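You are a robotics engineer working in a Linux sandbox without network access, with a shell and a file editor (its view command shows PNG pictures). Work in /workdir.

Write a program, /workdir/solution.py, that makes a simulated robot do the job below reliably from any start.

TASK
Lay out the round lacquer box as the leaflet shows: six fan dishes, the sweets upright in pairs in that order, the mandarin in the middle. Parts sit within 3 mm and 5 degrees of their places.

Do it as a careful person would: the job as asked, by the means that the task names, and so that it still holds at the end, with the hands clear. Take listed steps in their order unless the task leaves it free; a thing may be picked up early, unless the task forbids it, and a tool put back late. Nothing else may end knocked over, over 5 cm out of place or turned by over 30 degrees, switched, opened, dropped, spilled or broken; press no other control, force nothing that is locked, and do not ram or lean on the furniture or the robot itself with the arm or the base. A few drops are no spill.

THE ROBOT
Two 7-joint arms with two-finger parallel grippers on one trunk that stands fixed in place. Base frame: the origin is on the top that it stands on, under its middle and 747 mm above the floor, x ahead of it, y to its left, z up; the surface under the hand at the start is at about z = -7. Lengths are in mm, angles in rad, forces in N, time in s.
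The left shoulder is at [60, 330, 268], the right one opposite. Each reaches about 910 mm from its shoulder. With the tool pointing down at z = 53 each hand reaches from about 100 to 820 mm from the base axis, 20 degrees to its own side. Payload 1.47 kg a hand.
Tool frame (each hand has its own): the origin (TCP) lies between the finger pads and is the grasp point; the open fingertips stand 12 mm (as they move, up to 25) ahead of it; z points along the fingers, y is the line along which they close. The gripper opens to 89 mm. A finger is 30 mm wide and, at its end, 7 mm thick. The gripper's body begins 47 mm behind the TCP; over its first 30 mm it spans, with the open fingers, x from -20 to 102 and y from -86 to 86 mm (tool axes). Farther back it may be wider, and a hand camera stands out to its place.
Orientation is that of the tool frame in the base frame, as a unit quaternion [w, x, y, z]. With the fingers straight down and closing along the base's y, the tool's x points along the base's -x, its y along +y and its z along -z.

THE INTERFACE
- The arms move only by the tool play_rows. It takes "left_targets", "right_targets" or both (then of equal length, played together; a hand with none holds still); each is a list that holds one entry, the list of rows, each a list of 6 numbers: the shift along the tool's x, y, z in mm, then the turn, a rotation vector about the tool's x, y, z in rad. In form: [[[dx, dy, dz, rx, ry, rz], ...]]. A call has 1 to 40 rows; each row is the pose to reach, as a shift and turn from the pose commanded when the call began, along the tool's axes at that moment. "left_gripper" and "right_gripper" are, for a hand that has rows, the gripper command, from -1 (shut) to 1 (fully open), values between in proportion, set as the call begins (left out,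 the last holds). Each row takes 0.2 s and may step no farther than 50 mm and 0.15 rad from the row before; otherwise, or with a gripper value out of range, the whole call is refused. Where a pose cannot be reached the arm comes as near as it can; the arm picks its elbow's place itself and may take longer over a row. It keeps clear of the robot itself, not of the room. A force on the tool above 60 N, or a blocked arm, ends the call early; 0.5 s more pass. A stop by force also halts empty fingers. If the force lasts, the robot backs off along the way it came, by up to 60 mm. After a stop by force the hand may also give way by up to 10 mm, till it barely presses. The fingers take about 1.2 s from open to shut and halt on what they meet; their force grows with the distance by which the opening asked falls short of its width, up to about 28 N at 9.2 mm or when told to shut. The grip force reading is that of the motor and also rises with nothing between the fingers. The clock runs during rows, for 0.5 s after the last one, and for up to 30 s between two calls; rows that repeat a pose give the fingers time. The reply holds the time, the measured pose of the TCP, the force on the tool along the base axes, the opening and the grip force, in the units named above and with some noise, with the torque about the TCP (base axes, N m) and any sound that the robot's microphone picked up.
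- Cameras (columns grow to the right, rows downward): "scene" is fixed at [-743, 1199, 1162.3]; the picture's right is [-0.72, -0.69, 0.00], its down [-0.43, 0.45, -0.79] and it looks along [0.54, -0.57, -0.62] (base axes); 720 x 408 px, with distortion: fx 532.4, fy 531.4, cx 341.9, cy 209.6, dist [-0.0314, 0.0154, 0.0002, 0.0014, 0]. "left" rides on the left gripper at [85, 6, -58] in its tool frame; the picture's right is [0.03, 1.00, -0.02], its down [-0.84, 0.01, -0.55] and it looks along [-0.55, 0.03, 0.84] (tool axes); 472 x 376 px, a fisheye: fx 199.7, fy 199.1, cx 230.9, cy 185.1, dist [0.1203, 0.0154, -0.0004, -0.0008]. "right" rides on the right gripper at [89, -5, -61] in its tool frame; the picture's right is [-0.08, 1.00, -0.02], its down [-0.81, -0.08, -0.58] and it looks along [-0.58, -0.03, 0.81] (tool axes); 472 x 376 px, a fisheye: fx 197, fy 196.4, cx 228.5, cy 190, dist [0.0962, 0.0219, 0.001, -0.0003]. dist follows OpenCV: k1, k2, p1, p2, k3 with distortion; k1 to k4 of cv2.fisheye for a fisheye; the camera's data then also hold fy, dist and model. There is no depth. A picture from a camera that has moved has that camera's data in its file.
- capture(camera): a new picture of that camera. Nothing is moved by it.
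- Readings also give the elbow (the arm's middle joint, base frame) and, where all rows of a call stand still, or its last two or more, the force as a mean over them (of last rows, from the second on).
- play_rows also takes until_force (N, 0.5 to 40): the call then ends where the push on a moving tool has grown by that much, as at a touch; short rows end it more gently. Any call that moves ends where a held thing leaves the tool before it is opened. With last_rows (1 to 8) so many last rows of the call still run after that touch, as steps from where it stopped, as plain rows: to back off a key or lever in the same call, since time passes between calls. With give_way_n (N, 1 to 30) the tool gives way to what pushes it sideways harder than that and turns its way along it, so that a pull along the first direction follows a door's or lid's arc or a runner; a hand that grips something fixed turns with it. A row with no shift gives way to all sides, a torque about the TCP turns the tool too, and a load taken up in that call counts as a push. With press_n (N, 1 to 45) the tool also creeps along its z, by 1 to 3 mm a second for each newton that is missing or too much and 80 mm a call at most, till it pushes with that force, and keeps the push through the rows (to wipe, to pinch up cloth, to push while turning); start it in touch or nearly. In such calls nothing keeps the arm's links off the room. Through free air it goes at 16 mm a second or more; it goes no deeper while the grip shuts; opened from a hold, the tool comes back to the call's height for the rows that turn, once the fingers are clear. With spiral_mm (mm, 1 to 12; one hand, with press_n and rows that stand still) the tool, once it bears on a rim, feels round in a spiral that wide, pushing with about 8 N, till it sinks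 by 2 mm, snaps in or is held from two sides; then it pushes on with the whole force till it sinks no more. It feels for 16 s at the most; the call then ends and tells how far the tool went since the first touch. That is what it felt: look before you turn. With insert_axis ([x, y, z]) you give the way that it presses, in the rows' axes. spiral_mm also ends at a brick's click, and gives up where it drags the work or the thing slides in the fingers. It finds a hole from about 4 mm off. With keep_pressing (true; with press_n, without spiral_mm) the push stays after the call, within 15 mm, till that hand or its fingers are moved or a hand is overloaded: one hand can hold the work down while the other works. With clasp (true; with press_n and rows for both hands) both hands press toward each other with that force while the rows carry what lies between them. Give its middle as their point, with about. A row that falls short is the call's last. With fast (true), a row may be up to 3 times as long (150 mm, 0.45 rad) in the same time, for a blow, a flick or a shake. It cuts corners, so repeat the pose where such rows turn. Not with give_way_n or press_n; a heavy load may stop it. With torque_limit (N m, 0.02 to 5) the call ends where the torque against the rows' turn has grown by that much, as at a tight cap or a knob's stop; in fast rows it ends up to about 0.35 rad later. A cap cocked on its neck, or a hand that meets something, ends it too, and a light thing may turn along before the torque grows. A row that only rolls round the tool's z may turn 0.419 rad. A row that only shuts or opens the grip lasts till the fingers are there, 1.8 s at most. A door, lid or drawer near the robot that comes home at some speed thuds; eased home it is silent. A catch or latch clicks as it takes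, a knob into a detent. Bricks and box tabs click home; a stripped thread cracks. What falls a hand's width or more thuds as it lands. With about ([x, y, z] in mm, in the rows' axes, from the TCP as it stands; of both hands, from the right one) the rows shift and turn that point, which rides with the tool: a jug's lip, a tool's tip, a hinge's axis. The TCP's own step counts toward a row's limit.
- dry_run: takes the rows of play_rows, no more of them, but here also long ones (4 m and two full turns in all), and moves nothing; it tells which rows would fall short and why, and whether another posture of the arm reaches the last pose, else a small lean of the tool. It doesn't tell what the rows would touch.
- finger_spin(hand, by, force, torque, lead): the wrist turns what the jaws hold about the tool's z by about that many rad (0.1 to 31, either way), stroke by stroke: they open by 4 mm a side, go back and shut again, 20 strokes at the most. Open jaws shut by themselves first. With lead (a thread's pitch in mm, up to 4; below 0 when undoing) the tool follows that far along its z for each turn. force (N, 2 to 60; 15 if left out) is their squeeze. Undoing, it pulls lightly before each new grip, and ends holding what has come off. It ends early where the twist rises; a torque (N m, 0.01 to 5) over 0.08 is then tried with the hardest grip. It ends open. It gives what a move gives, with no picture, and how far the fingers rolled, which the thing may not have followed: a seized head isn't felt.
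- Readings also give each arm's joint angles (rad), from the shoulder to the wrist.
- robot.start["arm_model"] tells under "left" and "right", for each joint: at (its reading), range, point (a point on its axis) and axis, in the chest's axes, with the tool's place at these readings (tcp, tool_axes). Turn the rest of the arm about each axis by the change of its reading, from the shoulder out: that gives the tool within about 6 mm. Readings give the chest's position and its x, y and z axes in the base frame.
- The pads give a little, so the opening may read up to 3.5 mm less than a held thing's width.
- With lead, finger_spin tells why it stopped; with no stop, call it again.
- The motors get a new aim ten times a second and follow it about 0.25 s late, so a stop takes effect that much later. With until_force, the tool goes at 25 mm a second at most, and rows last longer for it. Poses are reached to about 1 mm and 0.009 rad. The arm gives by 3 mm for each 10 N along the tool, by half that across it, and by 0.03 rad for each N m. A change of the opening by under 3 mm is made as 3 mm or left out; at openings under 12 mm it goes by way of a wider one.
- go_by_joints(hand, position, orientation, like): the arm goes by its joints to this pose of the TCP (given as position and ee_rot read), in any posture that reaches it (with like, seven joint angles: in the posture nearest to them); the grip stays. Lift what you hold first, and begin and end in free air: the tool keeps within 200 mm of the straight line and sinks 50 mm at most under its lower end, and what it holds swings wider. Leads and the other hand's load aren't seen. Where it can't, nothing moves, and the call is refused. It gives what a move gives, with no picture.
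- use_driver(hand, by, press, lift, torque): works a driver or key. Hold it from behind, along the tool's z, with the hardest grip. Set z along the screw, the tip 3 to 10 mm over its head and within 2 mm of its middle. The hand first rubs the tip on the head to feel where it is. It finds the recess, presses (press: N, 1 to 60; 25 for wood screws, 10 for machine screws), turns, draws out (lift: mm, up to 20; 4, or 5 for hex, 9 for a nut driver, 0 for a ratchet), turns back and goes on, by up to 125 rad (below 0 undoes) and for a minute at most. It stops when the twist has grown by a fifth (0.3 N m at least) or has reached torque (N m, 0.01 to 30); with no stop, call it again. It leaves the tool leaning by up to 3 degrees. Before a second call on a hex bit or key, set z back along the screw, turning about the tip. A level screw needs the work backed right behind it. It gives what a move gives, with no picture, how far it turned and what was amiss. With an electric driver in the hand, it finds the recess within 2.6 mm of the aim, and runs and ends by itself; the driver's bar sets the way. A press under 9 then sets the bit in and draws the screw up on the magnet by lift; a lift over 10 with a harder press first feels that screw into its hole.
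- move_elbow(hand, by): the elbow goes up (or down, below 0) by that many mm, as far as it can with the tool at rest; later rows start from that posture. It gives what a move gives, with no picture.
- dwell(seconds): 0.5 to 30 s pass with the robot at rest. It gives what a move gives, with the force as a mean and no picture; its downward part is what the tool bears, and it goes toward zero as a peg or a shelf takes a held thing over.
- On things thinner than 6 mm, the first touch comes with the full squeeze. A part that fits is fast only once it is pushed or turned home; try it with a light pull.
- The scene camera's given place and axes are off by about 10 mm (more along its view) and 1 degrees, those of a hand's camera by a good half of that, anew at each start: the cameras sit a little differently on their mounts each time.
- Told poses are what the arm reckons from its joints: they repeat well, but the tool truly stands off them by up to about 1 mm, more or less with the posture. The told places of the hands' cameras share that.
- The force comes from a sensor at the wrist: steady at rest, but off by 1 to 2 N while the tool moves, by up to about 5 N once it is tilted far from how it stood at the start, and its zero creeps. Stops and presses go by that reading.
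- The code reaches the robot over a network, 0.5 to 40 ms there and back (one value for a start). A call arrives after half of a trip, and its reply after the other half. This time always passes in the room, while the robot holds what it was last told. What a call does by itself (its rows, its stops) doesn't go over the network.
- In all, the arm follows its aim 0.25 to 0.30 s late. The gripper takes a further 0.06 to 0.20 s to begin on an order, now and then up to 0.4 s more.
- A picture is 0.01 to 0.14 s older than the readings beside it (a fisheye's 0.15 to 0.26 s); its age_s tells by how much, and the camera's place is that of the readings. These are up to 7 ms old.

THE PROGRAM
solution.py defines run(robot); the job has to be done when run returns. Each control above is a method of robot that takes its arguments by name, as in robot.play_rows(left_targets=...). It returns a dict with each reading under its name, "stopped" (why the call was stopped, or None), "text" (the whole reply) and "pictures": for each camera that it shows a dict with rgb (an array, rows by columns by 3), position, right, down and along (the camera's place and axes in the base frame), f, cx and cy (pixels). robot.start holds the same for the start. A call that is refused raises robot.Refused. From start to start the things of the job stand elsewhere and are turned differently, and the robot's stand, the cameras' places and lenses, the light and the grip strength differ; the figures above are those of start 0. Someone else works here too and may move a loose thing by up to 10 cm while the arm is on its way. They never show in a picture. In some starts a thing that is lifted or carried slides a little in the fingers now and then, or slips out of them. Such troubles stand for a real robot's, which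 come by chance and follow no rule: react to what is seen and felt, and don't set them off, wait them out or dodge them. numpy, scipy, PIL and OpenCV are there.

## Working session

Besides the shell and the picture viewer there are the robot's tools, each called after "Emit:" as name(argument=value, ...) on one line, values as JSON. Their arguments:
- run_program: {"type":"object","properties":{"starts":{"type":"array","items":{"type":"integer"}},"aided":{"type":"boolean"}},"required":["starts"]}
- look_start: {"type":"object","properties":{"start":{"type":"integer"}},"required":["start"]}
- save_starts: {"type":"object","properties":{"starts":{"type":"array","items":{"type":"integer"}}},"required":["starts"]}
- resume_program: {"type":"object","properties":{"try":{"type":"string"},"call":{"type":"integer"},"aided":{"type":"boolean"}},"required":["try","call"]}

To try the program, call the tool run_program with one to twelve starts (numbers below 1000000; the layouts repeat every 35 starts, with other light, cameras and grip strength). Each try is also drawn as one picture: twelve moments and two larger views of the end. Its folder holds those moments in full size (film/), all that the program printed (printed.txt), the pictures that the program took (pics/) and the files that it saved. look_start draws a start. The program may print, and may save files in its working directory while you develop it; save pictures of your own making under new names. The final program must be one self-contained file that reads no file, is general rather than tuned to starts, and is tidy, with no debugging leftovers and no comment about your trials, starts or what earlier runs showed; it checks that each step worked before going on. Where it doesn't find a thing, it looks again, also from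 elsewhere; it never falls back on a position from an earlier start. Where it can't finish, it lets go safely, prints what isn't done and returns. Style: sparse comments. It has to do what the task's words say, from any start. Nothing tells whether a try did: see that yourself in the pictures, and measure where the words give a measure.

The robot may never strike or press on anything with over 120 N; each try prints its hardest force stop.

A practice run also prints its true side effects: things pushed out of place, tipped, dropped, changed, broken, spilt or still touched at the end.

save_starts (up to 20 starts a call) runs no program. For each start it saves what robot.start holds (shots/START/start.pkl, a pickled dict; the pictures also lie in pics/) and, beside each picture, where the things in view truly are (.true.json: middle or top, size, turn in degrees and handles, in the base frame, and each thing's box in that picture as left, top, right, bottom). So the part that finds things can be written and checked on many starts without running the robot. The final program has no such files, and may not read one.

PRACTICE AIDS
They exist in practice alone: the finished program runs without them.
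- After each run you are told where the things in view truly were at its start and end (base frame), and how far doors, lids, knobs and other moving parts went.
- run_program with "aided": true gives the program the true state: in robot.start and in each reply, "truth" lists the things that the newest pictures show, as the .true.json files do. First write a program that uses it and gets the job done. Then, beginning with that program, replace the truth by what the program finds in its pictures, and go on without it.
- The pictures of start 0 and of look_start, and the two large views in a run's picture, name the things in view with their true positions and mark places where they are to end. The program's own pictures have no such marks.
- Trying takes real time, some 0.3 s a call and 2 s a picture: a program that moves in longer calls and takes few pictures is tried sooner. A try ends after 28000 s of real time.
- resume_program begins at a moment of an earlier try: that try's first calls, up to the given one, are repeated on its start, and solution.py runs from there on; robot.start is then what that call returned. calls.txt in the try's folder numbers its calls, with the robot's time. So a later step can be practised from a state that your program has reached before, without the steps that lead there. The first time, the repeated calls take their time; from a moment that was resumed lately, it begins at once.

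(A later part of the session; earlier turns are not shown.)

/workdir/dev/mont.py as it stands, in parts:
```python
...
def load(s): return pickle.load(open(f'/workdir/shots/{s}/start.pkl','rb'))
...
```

View /workdir/tmp/m0.png

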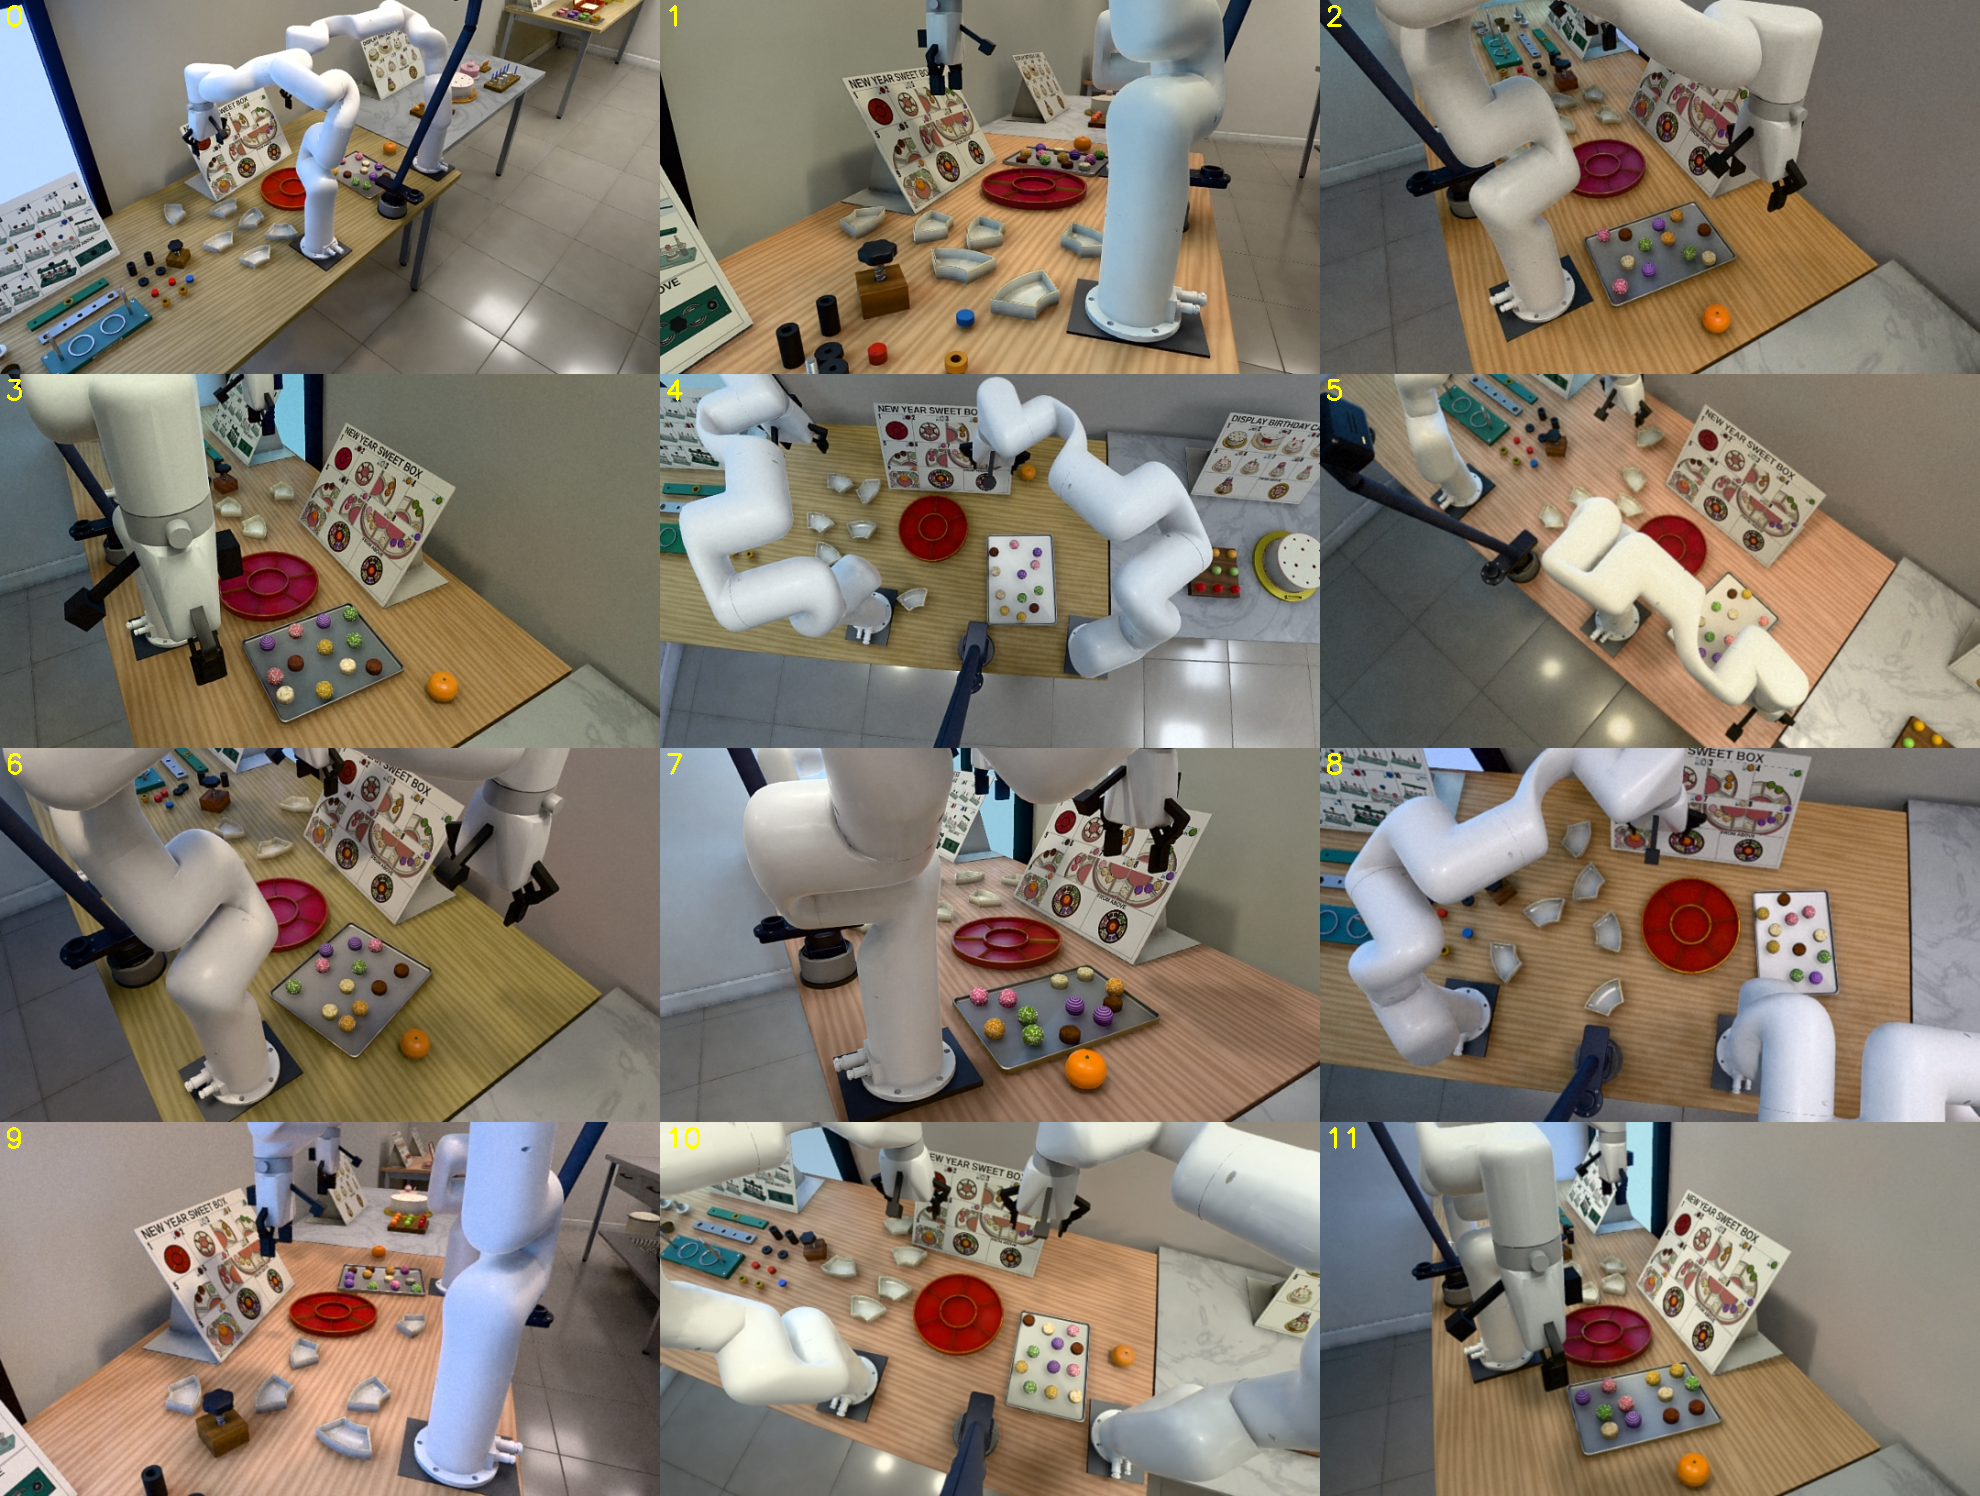

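View /workdir/tmp/m1.png

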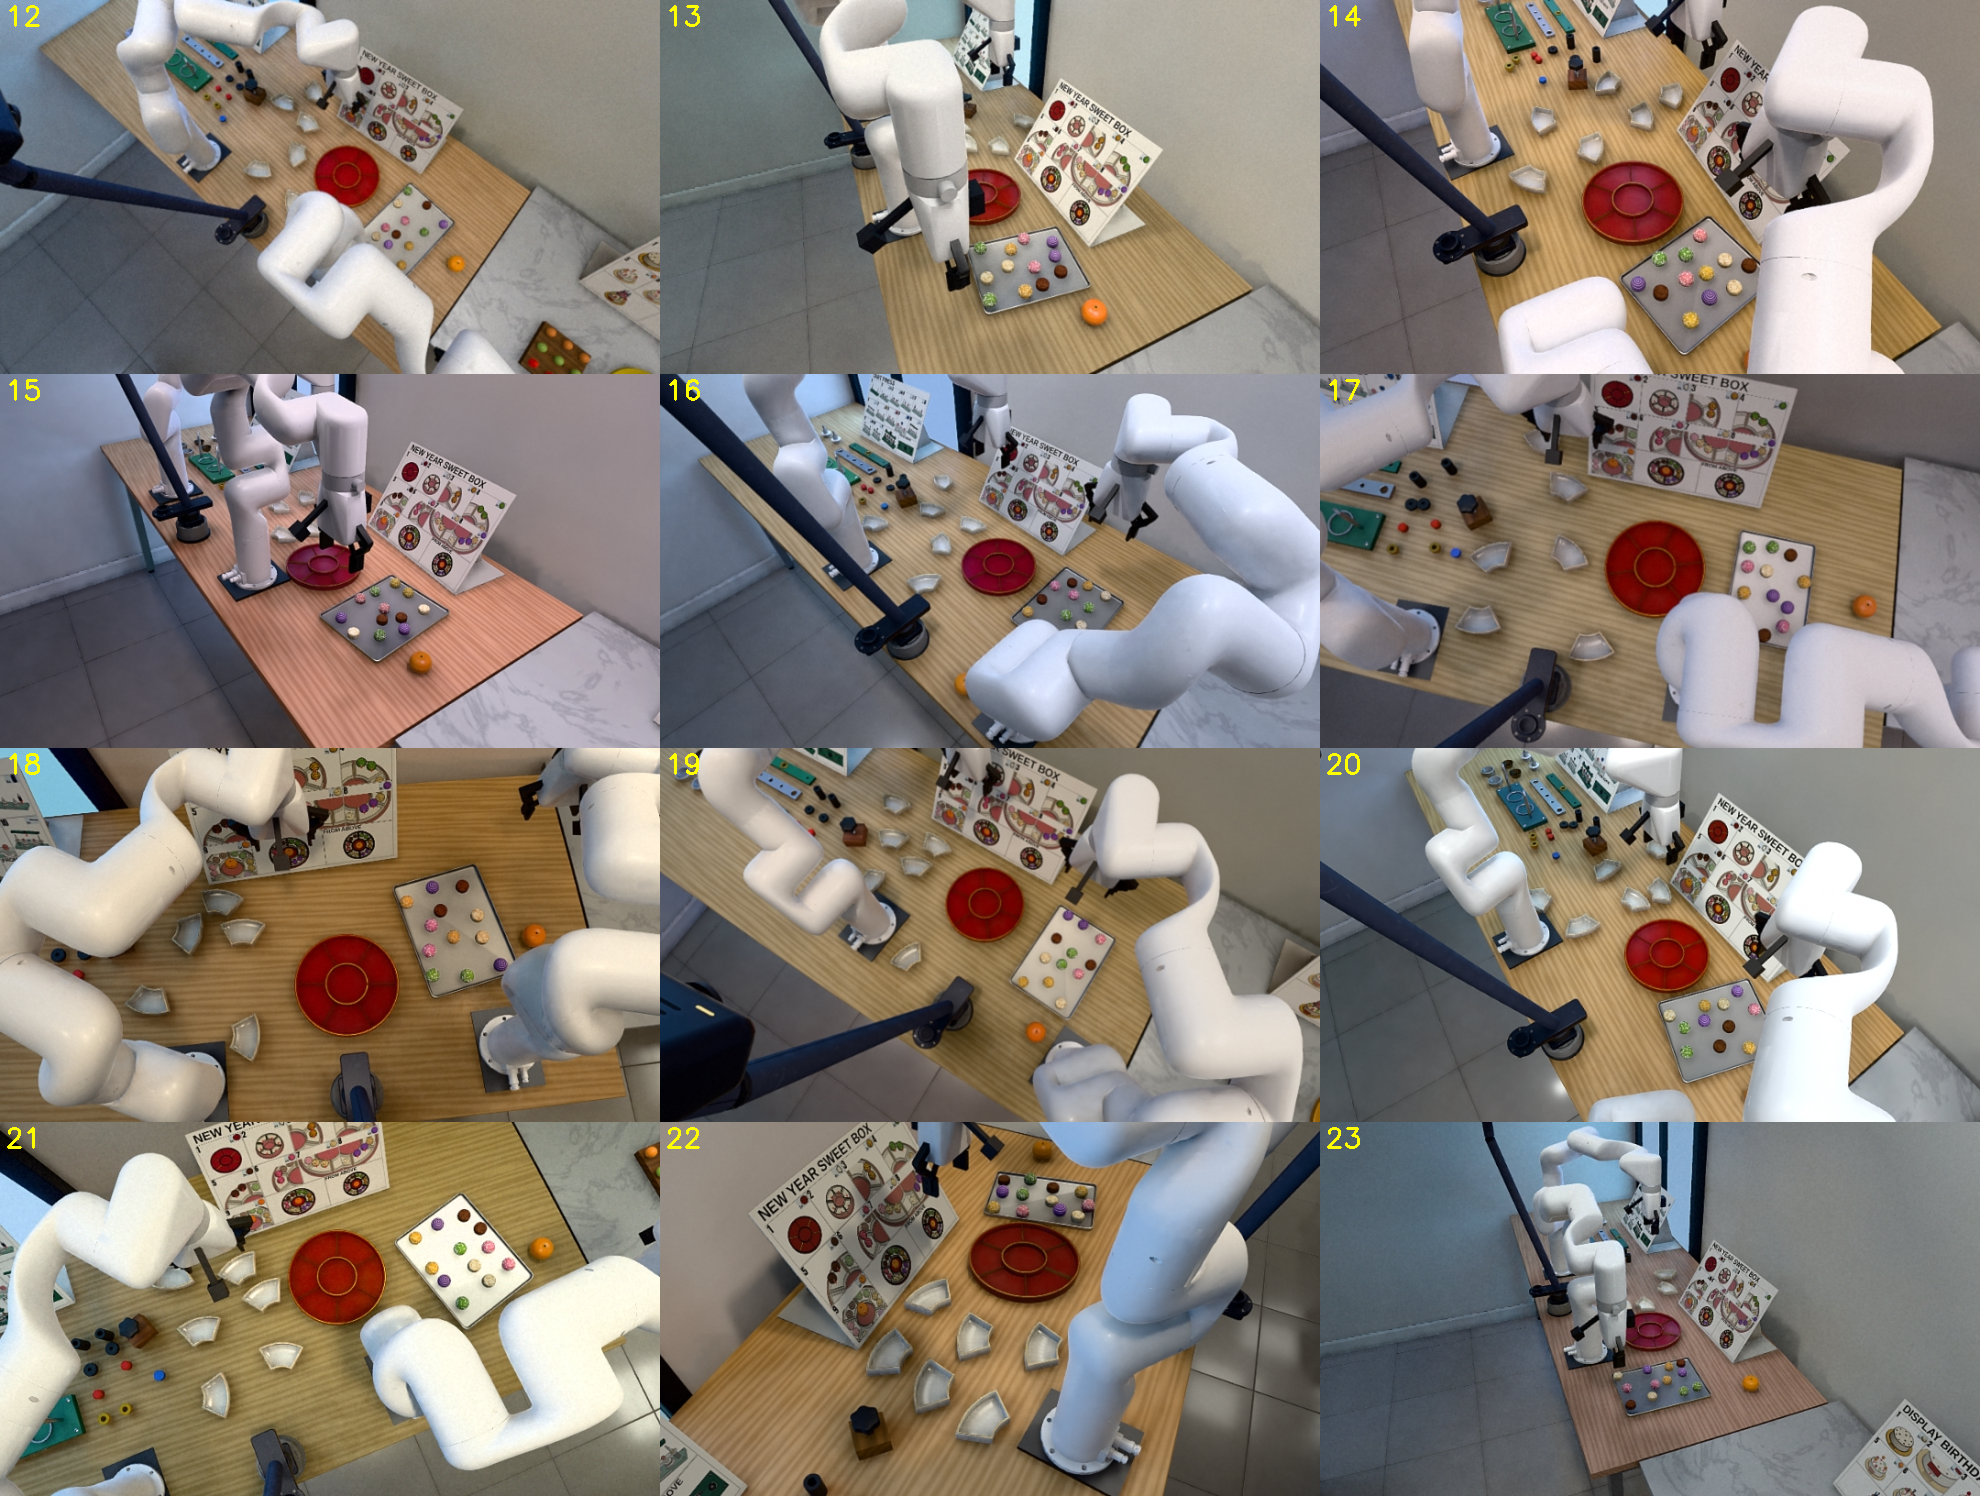

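View /workdir/tmp/m2.png

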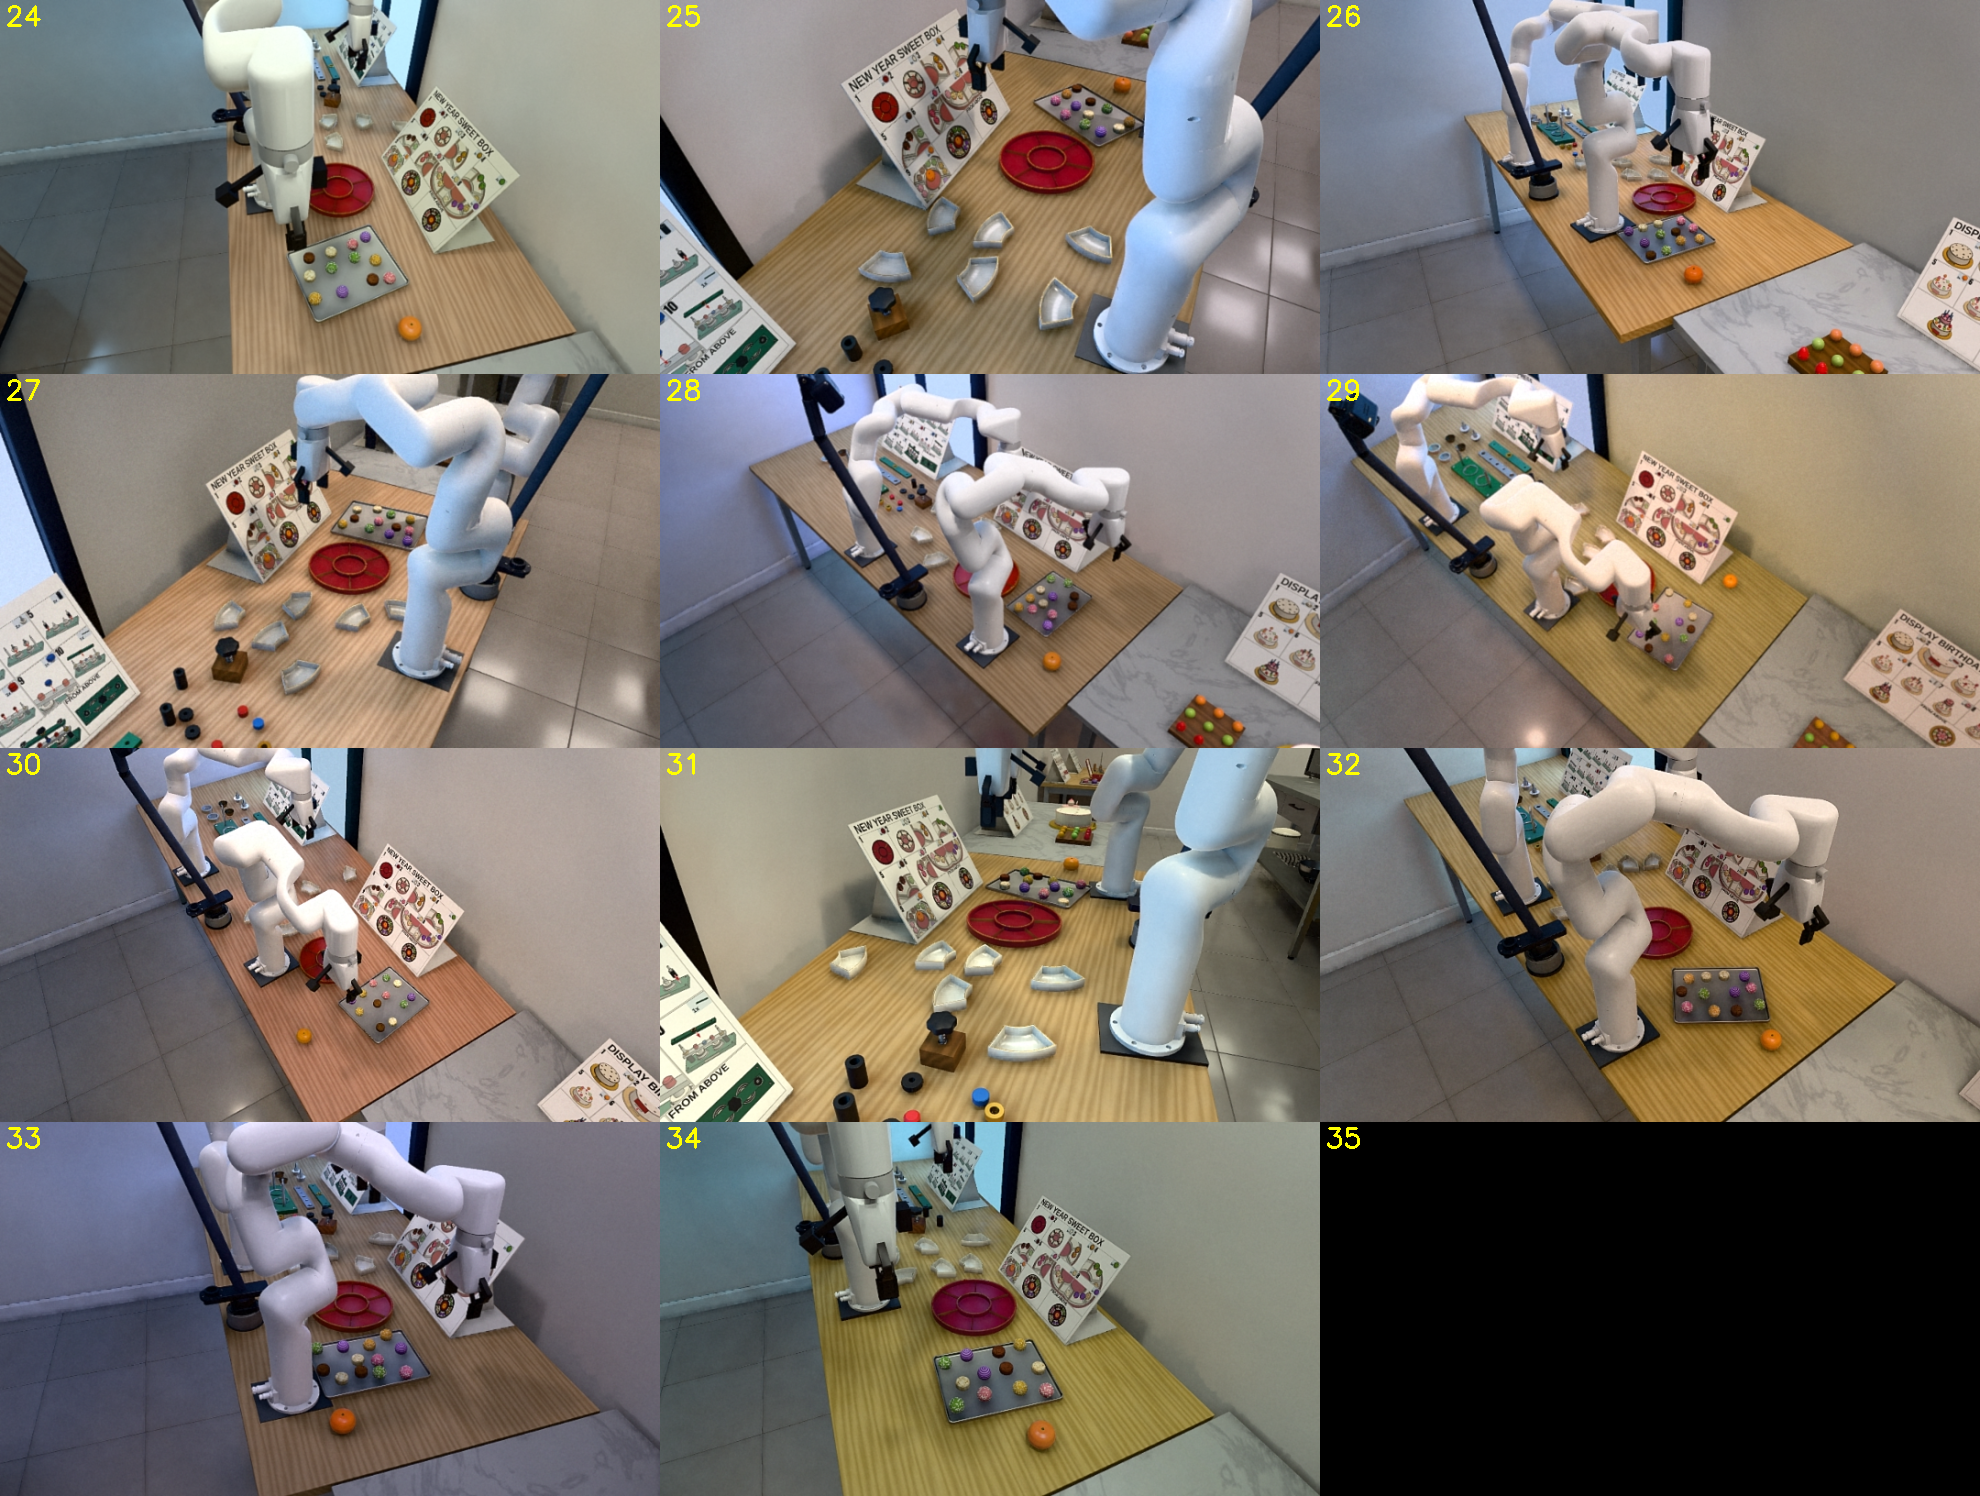

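```bash
cd /workdir; cat > dev/stats.py <<'E'
import json, pickle, numpy as np
for s in range(35):
    d=pickle.load(open(f'shots/{s}/start.pkl','rb'))
    th={}
    for c in ('scene','left','right'):
        for t in json.load(open(f'shots/{s}/pics/000_{c}.true.json'))['things']:
            th[(t['name'],tuple(t['centre']))]=t
    th=list(th.values())
    b=[t for t in th if 'box' in t['name']]
    di=[t for t in th if 'dish' in t['name']]
    m=[t for t in th if 'manda' in t['name']]
    sw=np.array([t['centre'] for t in th if 'ball' in t['name'] or 'cookie' in t['name']]).reshape(-1,3)
    print(s,'L',np.round(d['left_position']).astype(int),'R',np.round(d['right_position']).astype(int),'box',[(t['centre'],t['size'][0],t['yaw']) for t in b],'man',[(t['centre'],t['size']) for t in m])
    print('    dishes',[tuple(int(v) for v in t['centre'][:2]) for t in di], di[0]['size'] if di else '', 'sw',len(sw), (sw.min(0)[:2],sw.max(0)[:2]) if len(sw) else '')
    if s==4: print({(t['name'],tuple(t['size'])) for t in th})
E
python3 dev/stats.py
python3 -c "
import pickle,cv2,numpy as np
from PIL import Image
L=lambda s,c:pickle.load(open(f'shots/{s}/start.pkl','rb'))['pictures'][c]['rgb']
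a=cv2.resize(L(22,'scene')[0:260,90:350],None,fx=4,fy=4,interpolation=cv2.INTER_CUBIC)
b=cv2.resize(L(3,'scene')[40:300,310:570],None,fx=4,fy=4,interpolation=cv2.INTER_CUBIC)
Image.fromarray(np.hstack([a,b])).save('tmp/a.png')
"
```

```text
0 L [462 443 273] R [462  23 281] box [([345.0, 169.0, 4.0], 255.0, -86.0)] man []
    dishes [(201, 371), (167, 509), (321, 399), (307, 550), (436, 427), (550, 570)] [113.0, 68.0, 24.0] sw 9 (array([ 132., -165.]), array([325., -17.]))
1 L [463  -8 254] R [  68 -730  333] box [([287.0, -109.0, 7.0], 255.0, -91.0)] man []
    dishes [(140, 151), (202, 342), (321, 169), (327, 291), (427, 169), (575, 186)] [113.0, 68.0, 24.0] sw 9 (array([ 148., -422.]), array([ 366., -305.]))
2 L [389  48 308] R [ 420 -484  245] box [([323.0, -45.0, 8.0], 225.0, 167.0)] man []
    dishes [(130, 130), (212, 312), (301, 186), (346, 313), (437, 166), (452, 305)] [100.0, 60.0, 21.0] sw 9 (array([ 196., -400.]), array([ 425., -264.]))
3 L [388 -56 312] R [  68 -730  341] box [([293.0, -293.0, 8.0], 244.0, -96.0)] man []
    dishes [(219, -77), (185, 82), (65, -151), (314, 95), (347, -44), (499, 119)] [108.0, 65.0, 23.0] sw 9 (array([ 204., -633.]), array([ 416., -472.]))
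4 L [422 482 317] R [462  16 253] box [([353.0, 191.0, 1.0], 223.0, -86.0)] man []
    dishes [(119, 209), (217, 511), (312, 419), (316, 566), (452, 431), (462, 536)] [99.0, 60.0, 21.0] sw 9 (array([ 114., -162.]), array([334., -11.]))
{('round lacquer box', (223.0, 223.0, 18.0)), ('fan dish', (99.0, 60.0, 21.0)), ('sesame ball', (28.0, 28.0, 25.0)), ('almond cookie', (30.0, 30.0, 16.0)), ('green tea ball', (28.0, 28.0, 25.0)), ('cocoa cookie', (30.0, 30.0, 16.0)), ('rose coconut ball', (28.0, 28.0, 25.0))}
5 L [462 -27 288] R [  68 -731  284] box [([328.0, -308.0, -1.0], 226.0, -94.0)] man []
    dishes [(164, -119), (169, 42), (355, -118), (278, 12), (446, -69), (597, 0)] [100.0, 61.0, 21.0] sw 9 (array([ 156., -657.]), array([ 360., -497.]))
6 L [463  12 257] R [ 412 -465  309] box [([308.0, -42.0, 6.0], 226.0, -87.0)] man []
    dishes [(136, 105), (232, 269), (286, 162), (370, 315), (424, 170), (593, 309)] [100.0, 61.0, 21.0] sw 9 (array([ 221., -367.]), array([ 417., -231.]))
7 L [382  84 297] R [ 424 -312  248] box [([361.0, -30.0, 0.0], 235.0, 180.0)] man []
    dishes [(154, 73), (106, 196), (288, 186), (588, 322), (425, 223), (459, 418)] [104.0, 63.0, 22.0] sw 9 (array([ 199., -364.]), array([ 438., -216.]))
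8 L [455 -84 289] R [  68 -731  290] box [([345.0, -173.0, 0.0], 242.0, -104.0)] man []
    dishes [(141, 1), (203, 257), (299, 24), (330, 183), (416, 89), (536, 142)] [108.0, 65.0, 22.0] sw 9 (array([ 254., -503.]), array([ 440., -346.]))
9 L [459  55 216] R [ 491 -435  245] box [([363.0, -59.0, 8.0], 224.0, 70.0)] man []
    dishes [(167, -56), (226, 349), (370, 140), (379, 286), (212, 237), (536, 339)] [99.0, 60.0, 21.0] sw 9 (array([ 174., -394.]), array([ 379., -236.]))
10 L [403 228 278] R [389 -46 303] box [([307.0, 112.0, 2.0], 253.0, -89.0)] man []
    dishes [(260, 371), (97, 448), (338, 317), (384, 500), (463, 309), (581, 372)] [112.0, 68.0, 23.0] sw 9 (array([ 135., -224.]), array([323., -82.]))
11 L [456 -80 255] R [  68 -731  276] box [([296.0, -356.0, 1.0], 251.0, -99.0)] man []
    dishes [(210, -89), (88, 100), (330, -157), (334, -3), (422, -140), (468, -26)] [111.0, 67.0, 23.0] sw 9 (array([ 192., -682.]), array([ 394., -547.]))
12 L [462 -22 244] R [  68 -730  244] box [([351.0, -133.0, 7.0], 242.0, -77.0)] man []
    dishes [(150, -61), (157, 128), (295, 63), (425, 265), (413, 130), (536, 209)] [107.0, 65.0, 22.0] sw 9 (array([ 228., -483.]), array([ 453., -338.]))
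13 L [458 -64 240] R [  68 -730  295] box [([276.0, -326.0, 8.0], 234.0, 92.0)] man []
    dishes [(163, -90), (203, 93), (329, -60), (582, -2), (426, -119), (331, 53)] [104.0, 63.0, 22.0] sw 9 (array([ 161., -673.]), array([ 346., -517.]))
14 L [490  17 339] R [ 370 -334  343] box [([321.0, -32.0, 7.0], 241.0, -88.0)] man []
    dishes [(141, 157), (256, 332), (317, 171), (615, 234), (492, 203), (486, 373)] [107.0, 65.0, 22.0] sw 9 (array([ 246., -344.]), array([ 442., -197.]))
15 L [454 -90 257] R [  68 -731  304] box [([254.0, -395.0, 1.0], 223.0, 168.0)] man []
    dishes [(234, -180), (218, 2), (331, -201), (318, -5), (479, -205), (438, -4)] [99.0, 60.0, 21.0] sw 9 (array([ 154., -720.]), array([ 370., -581.]))
16 L [446 124 281] R [ 439 -257  265] box [([345.0, 5.0, 5.0], 225.0, -104.0)] man []
    dishes [(145, 109), (193, 446), (284, 200), (371, 357), (413, 195), (520, 457)] [100.0, 60.0, 21.0] sw 9 (array([ 271., -299.]), array([ 457., -170.]))
17 L [463  -6 299] R [  68 -730  270] box [([310.0, -195.0, 9.0], 237.0, -163.0)] man []
    dishes [(480, 56), (122, 183), (308, 15), (274, 190), (104, -82), (602, 140)] [105.0, 64.0, 22.0] sw 9 (array([ 191., -549.]), array([ 407., -410.]))
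18 L [455  85 253] R [ 469 -430  243] box [([231.0, -6.0, 5.0], 225.0, -7.0)] man []
    dishes [(142, 218), (244, 421), (375, 210), (389, 334), (453, 257), (527, 374)] [100.0, 60.0, 21.0] sw 9 (array([ 217., -320.]), array([ 428., -164.]))
19 L [463 266 254] R [ 375 -112  312] box [([292.0, 108.0, 3.0], 227.0, -108.0)] man []
    dishes [(40, 184), (150, 429), (265, 347), (297, 468), (356, 343), (397, 545)] [101.0, 61.0, 21.0] sw 9 (array([ 170., -234.]), array([ 395., -109.]))
20 L [424 186 272] R [ 394 -243  325] box [([362.0, 54.0, 3.0], 239.0, -100.0)] man []
    dishes [(208, 278), (151, 442), (391, 269), (387, 435), (477, 255), (584, 416)] [106.0, 64.0, 22.0] sw 9 (array([ 234., -302.]), array([ 449., -103.]))
21 L [384 -76 343] R [  68 -730  324] box [([342.0, -283.0, 8.0], 235.0, -113.0)] man []
    dishes [(218, -89), (192, 85), (368, -106), (348, 65), (451, -75), (501, 83)] [104.0, 63.0, 22.0] sw 9 (array([ 165., -675.]), array([ 362., -495.]))
22 L [449 113 243] R [ 370 -278  301] box [([332.0, -5.0, 1.0], 244.0, -91.0)] man []
    dishes [(190, 194), (208, 380), (313, 238), (318, 371), (440, 197), (425, 353)] [108.0, 65.0, 23.0] sw 9 (array([ 283., -302.]), array([ 515., -127.]))
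23 L [390 -30 330] R [  68 -730  313] box [([310.0, -271.0, 5.0], 240.0, -6.0)] man []
    dishes [(249, -60), (146, 49), (341, -93), (272, 79), (470, 1), (507, 123)] [107.0, 64.0, 22.0] sw 9 (array([ 125., -634.]), array([ 362., -490.]))
24 L [387 -59 291] R [  68 -731  340] box [([261.0, -348.0, 4.0], 233.0, -81.0)] man []
    dishes [(105, -130), (158, 57), (307, -113), (317, 22), (595, -85), (456, -8)] [103.0, 62.0, 22.0] sw 9 (array([ 112., -708.]), array([ 307., -572.]))
25 L [462 -12 245] R [ 338 -421  342] box [([338.0, -68.0, 6.0], 235.0, -88.0)] man []
    dishes [(169, 154), (192, 318), (363, 200), (351, 313), (484, 200), (523, 359)] [104.0, 63.0, 22.0] sw 9 (array([ 174., -440.]), array([ 396., -248.]))
26 L [462 -18 334] R [  68 -731  338] box [([327.0, -298.0, 0.0], 229.0, -97.0)] man []
    dishes [(209, -72), (244, 151), (339, -65), (380, 67), (425, -126), (533, -7)] [102.0, 61.0, 21.0] sw 9 (array([  71., -589.]), array([ 265., -428.]))
27 L [436 157 263] R [ 414 -205  278] box [([353.0, 92.0, 9.0], 236.0, -94.0)] man []
    dishes [(150, 204), (278, 514), (247, 286), (393, 441), (402, 306), (527, 429)] [105.0, 63.0, 22.0] sw 9 (array([ 265., -246.]), array([469., -98.]))
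28 L [518   0 245] R [ 410 -492  268] box [([263.0, -114.0, 2.0], 250.0, -168.0)] man []
    dishes [(185, 86), (238, 237), (382, 119), (402, 300), (468, 78), (581, 200)] [111.0, 67.0, 23.0] sw 9 (array([ 224., -443.]), array([ 432., -308.]))
29 L [385 -74 321] R [  69 -730  330] box [([304.0, -468.0, 3.0], 231.0, -108.0)] man []
    dishes [(163, -339), (194, -158), (318, -283), (310, -47), (412, -262), (436, -85)] [103.0, 62.0, 21.0] sw 9 (array([ 153., -789.]), array([ 379., -627.]))
30 L [385 -70 318] R [  68 -730  315] box [([240.0, -434.0, -1.0], 220.0, -94.0)] man []
    dishes [(193, -220), (123, -70), (341, -240), (402, -73), (441, -179), (602, -102)] [98.0, 59.0, 20.0] sw 9 (array([ 190., -775.]), array([ 377., -624.]))
31 L [389  48 291] R [ 415 -375  274] box [([342.0, -33.0, 4.0], 246.0, 99.0)] man []
    dishes [(223, 207), (270, 406), (380, 175), (414, 303), (483, 176), (661, 238)] [109.0, 66.0, 23.0] sw 9 (array([ 170., -403.]), array([ 415., -182.]))
32 L [463  -4 321] R [ 409 -493  309] box [([336.0, -72.0, -1.0], 224.0, -110.0)] man []
    dishes [(139, 160), (191, 301), (304, 125), (363, 269), (526, 248), (443, 285)] [99.0, 60.0, 21.0] sw 9 (array([ 243., -461.]), array([ 426., -287.]))
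33 L [386  67 315] R [ 433 -392  238] box [([311.0, -32.0, 9.0], 247.0, -81.0)] man []
    dishes [(124, 93), (216, 247), (133, -63), (336, 296), (430, 173), (565, 333)] [110.0, 66.0, 23.0] sw 9 (array([ 150., -352.]), array([ 351., -201.]))
34 L [387 -63 284] R [  69 -730  336] box [([342.0, -468.0, 1.0], 251.0, -85.0)] man []
    dishes [(176, -251), (164, -111), (315, -252), (302, -90), (414, -255), (491, -101)] [111.0, 67.0, 23.0] sw 9 (array([ 174., -826.]), array([ 391., -662.]))
```

View /workdir/tmp/a.png

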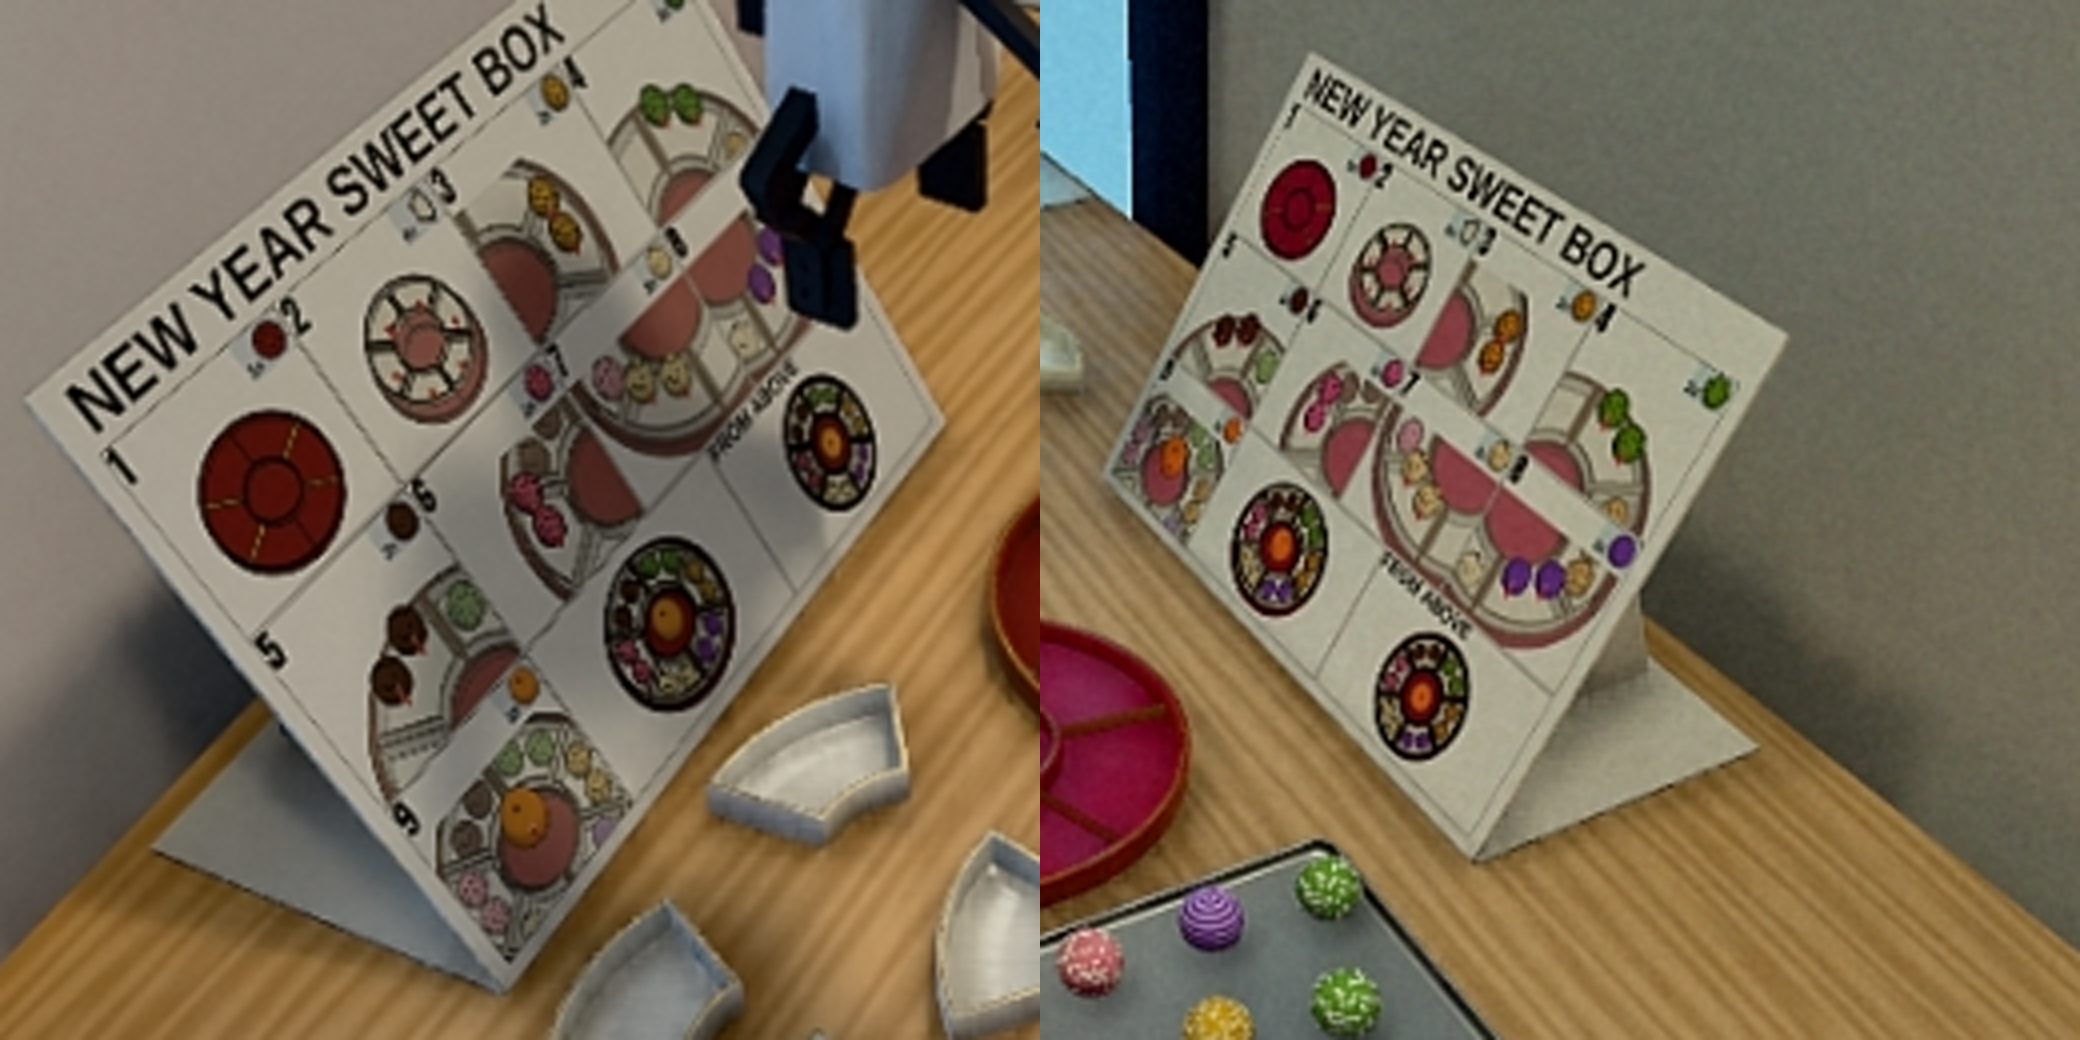

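```bash
cd /workdir; cat > dev/base0.py <<'E'
import numpy as np, pickle, time
from scipy.spatial.transform import Rotation as Rot

def quat_R(q): return Rot.from_quat([q[1],q[2],q[3],q[0]]).as_matrix()
def down(yaw, tilt=0.0):
    R=Rot.from_euler('z',yaw).as_matrix()@np.diag([-1.,1.,-1.])
    return R@Rot.from_euler('y',tilt).as_matrix()
class X:
    def __init__(s,robot):
        s.r=robot; s.last=robot.start; s.log=[('start',robot.start)]
    def pose(s,h): return np.array(s.last[h+'_position']),quat_R(s.last[h+'_ee_rot'])
    def rec(s,tag,r):
        if 'left_position' in r: s.last=r
        s.log.append((tag,r)); return r
    def rows(s,h,p,R,step=40,astep=0.13):
        p0,R0=s.pose(h)
        d=R0.T@(np.array(p)-p0); w=Rot.from_matrix(R0.T@R).as_rotvec()
        n=max(1,int(np.ceil(max(np.linalg.norm(d)/step,np.linalg.norm(w)/astep))))
        return [list(np.r_[d,w]*(i+1)/n) for i in range(n)]
    def go(s,h,p,R,tag='go',grip=None,hold=1,step=40,**k):
        rows=s.rows(h,p,R,step); rows+= [rows[-1]]*hold
        a={h+'_targets':[[[float(v) for v in r] for r in rows]]}
        if grip is not None: a[h+'_gripper']=grip
        t=time.time()
        r=s.rec(tag,s.r.play_rows(**a,**k))
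        q,Q=s.pose(h)
        print(tag,h,'err',np.round(q-p,1),np.round(Rot.from_matrix(Q@R.T).as_rotvec(),3),r['stopped'],list(r['pictures']),'J',np.round(r[h+'_joint angles'],2),'F',r[h+'_force'],'w',r[h+'_width'],r[h+'_finger_force'],'t',r['clock'],round(time.time()-t,1))
        return r
    def cap(s,c,tag='cap'):
        return s.rec(tag,s.r.capture(camera=c))
    def save(s): pickle.dump(s.log,open('log.pkl','wb'))
E
cat dev/base0.py > solution.py; cat >> solution.py <<'E'
def run(robot):
    x=X(robot)
    print([k for k in dir(robot) if not k.startswith('_')])
    print(robot.start.get('truth'))
    r=x.go('right',[400,-100,300],down(0))
    print(r['text']); print({k:v for k,v in r.items() if k not in('text','pictures')})
    r=x.cap('right'); print(r['text']); print(r.keys())
    print(robot.dry_run(left_targets=[[[100,0,0,0,0,0],[-900,0,0,0,0,0],[0,0,0,0,0,1.5],[0,0,0,0,0,-1.5]]]))
    x.go('left',[400,180,300],down(0),'a')
    x.go('left',[480,180,200],down(0,-0.35),'leaf')
    x.go('left',[500,180,150],down(0,-0.35),'leaf')
    x.go('left',[400,170,150],down(0),'box')
    x.go('left',[380,170,80],down(0),'box')
    x.go('left',[400,170,100],down(0,0.55),'box')
    x.go('left',[380,170,200],down(0),'up')
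    x.go('left',[345,399,150],down(0),'dish')
    x.go('left',[321,399,60],down(0),'dish')
    x.go('left',[321,399,60],down(0),'dish',grip=0.0,hold=5)
    x.go('left',[321,399,60],down(0),'dish',grip=-1,hold=5)
    x.go('left',[321,399,200],down(0),'dish',grip=1,hold=5)
    x.go('right',[330,-90,200],down(0),'tray')
    x.go('right',[270,-90,100],down(0),'tray')
    x.go('right',[300,-17,60],down(0),'tray')
    x.go('right',[350,-200,200],down(0),'tray')
    x.cap('scene')
    x.save()
E
```

```text
(no output)
```

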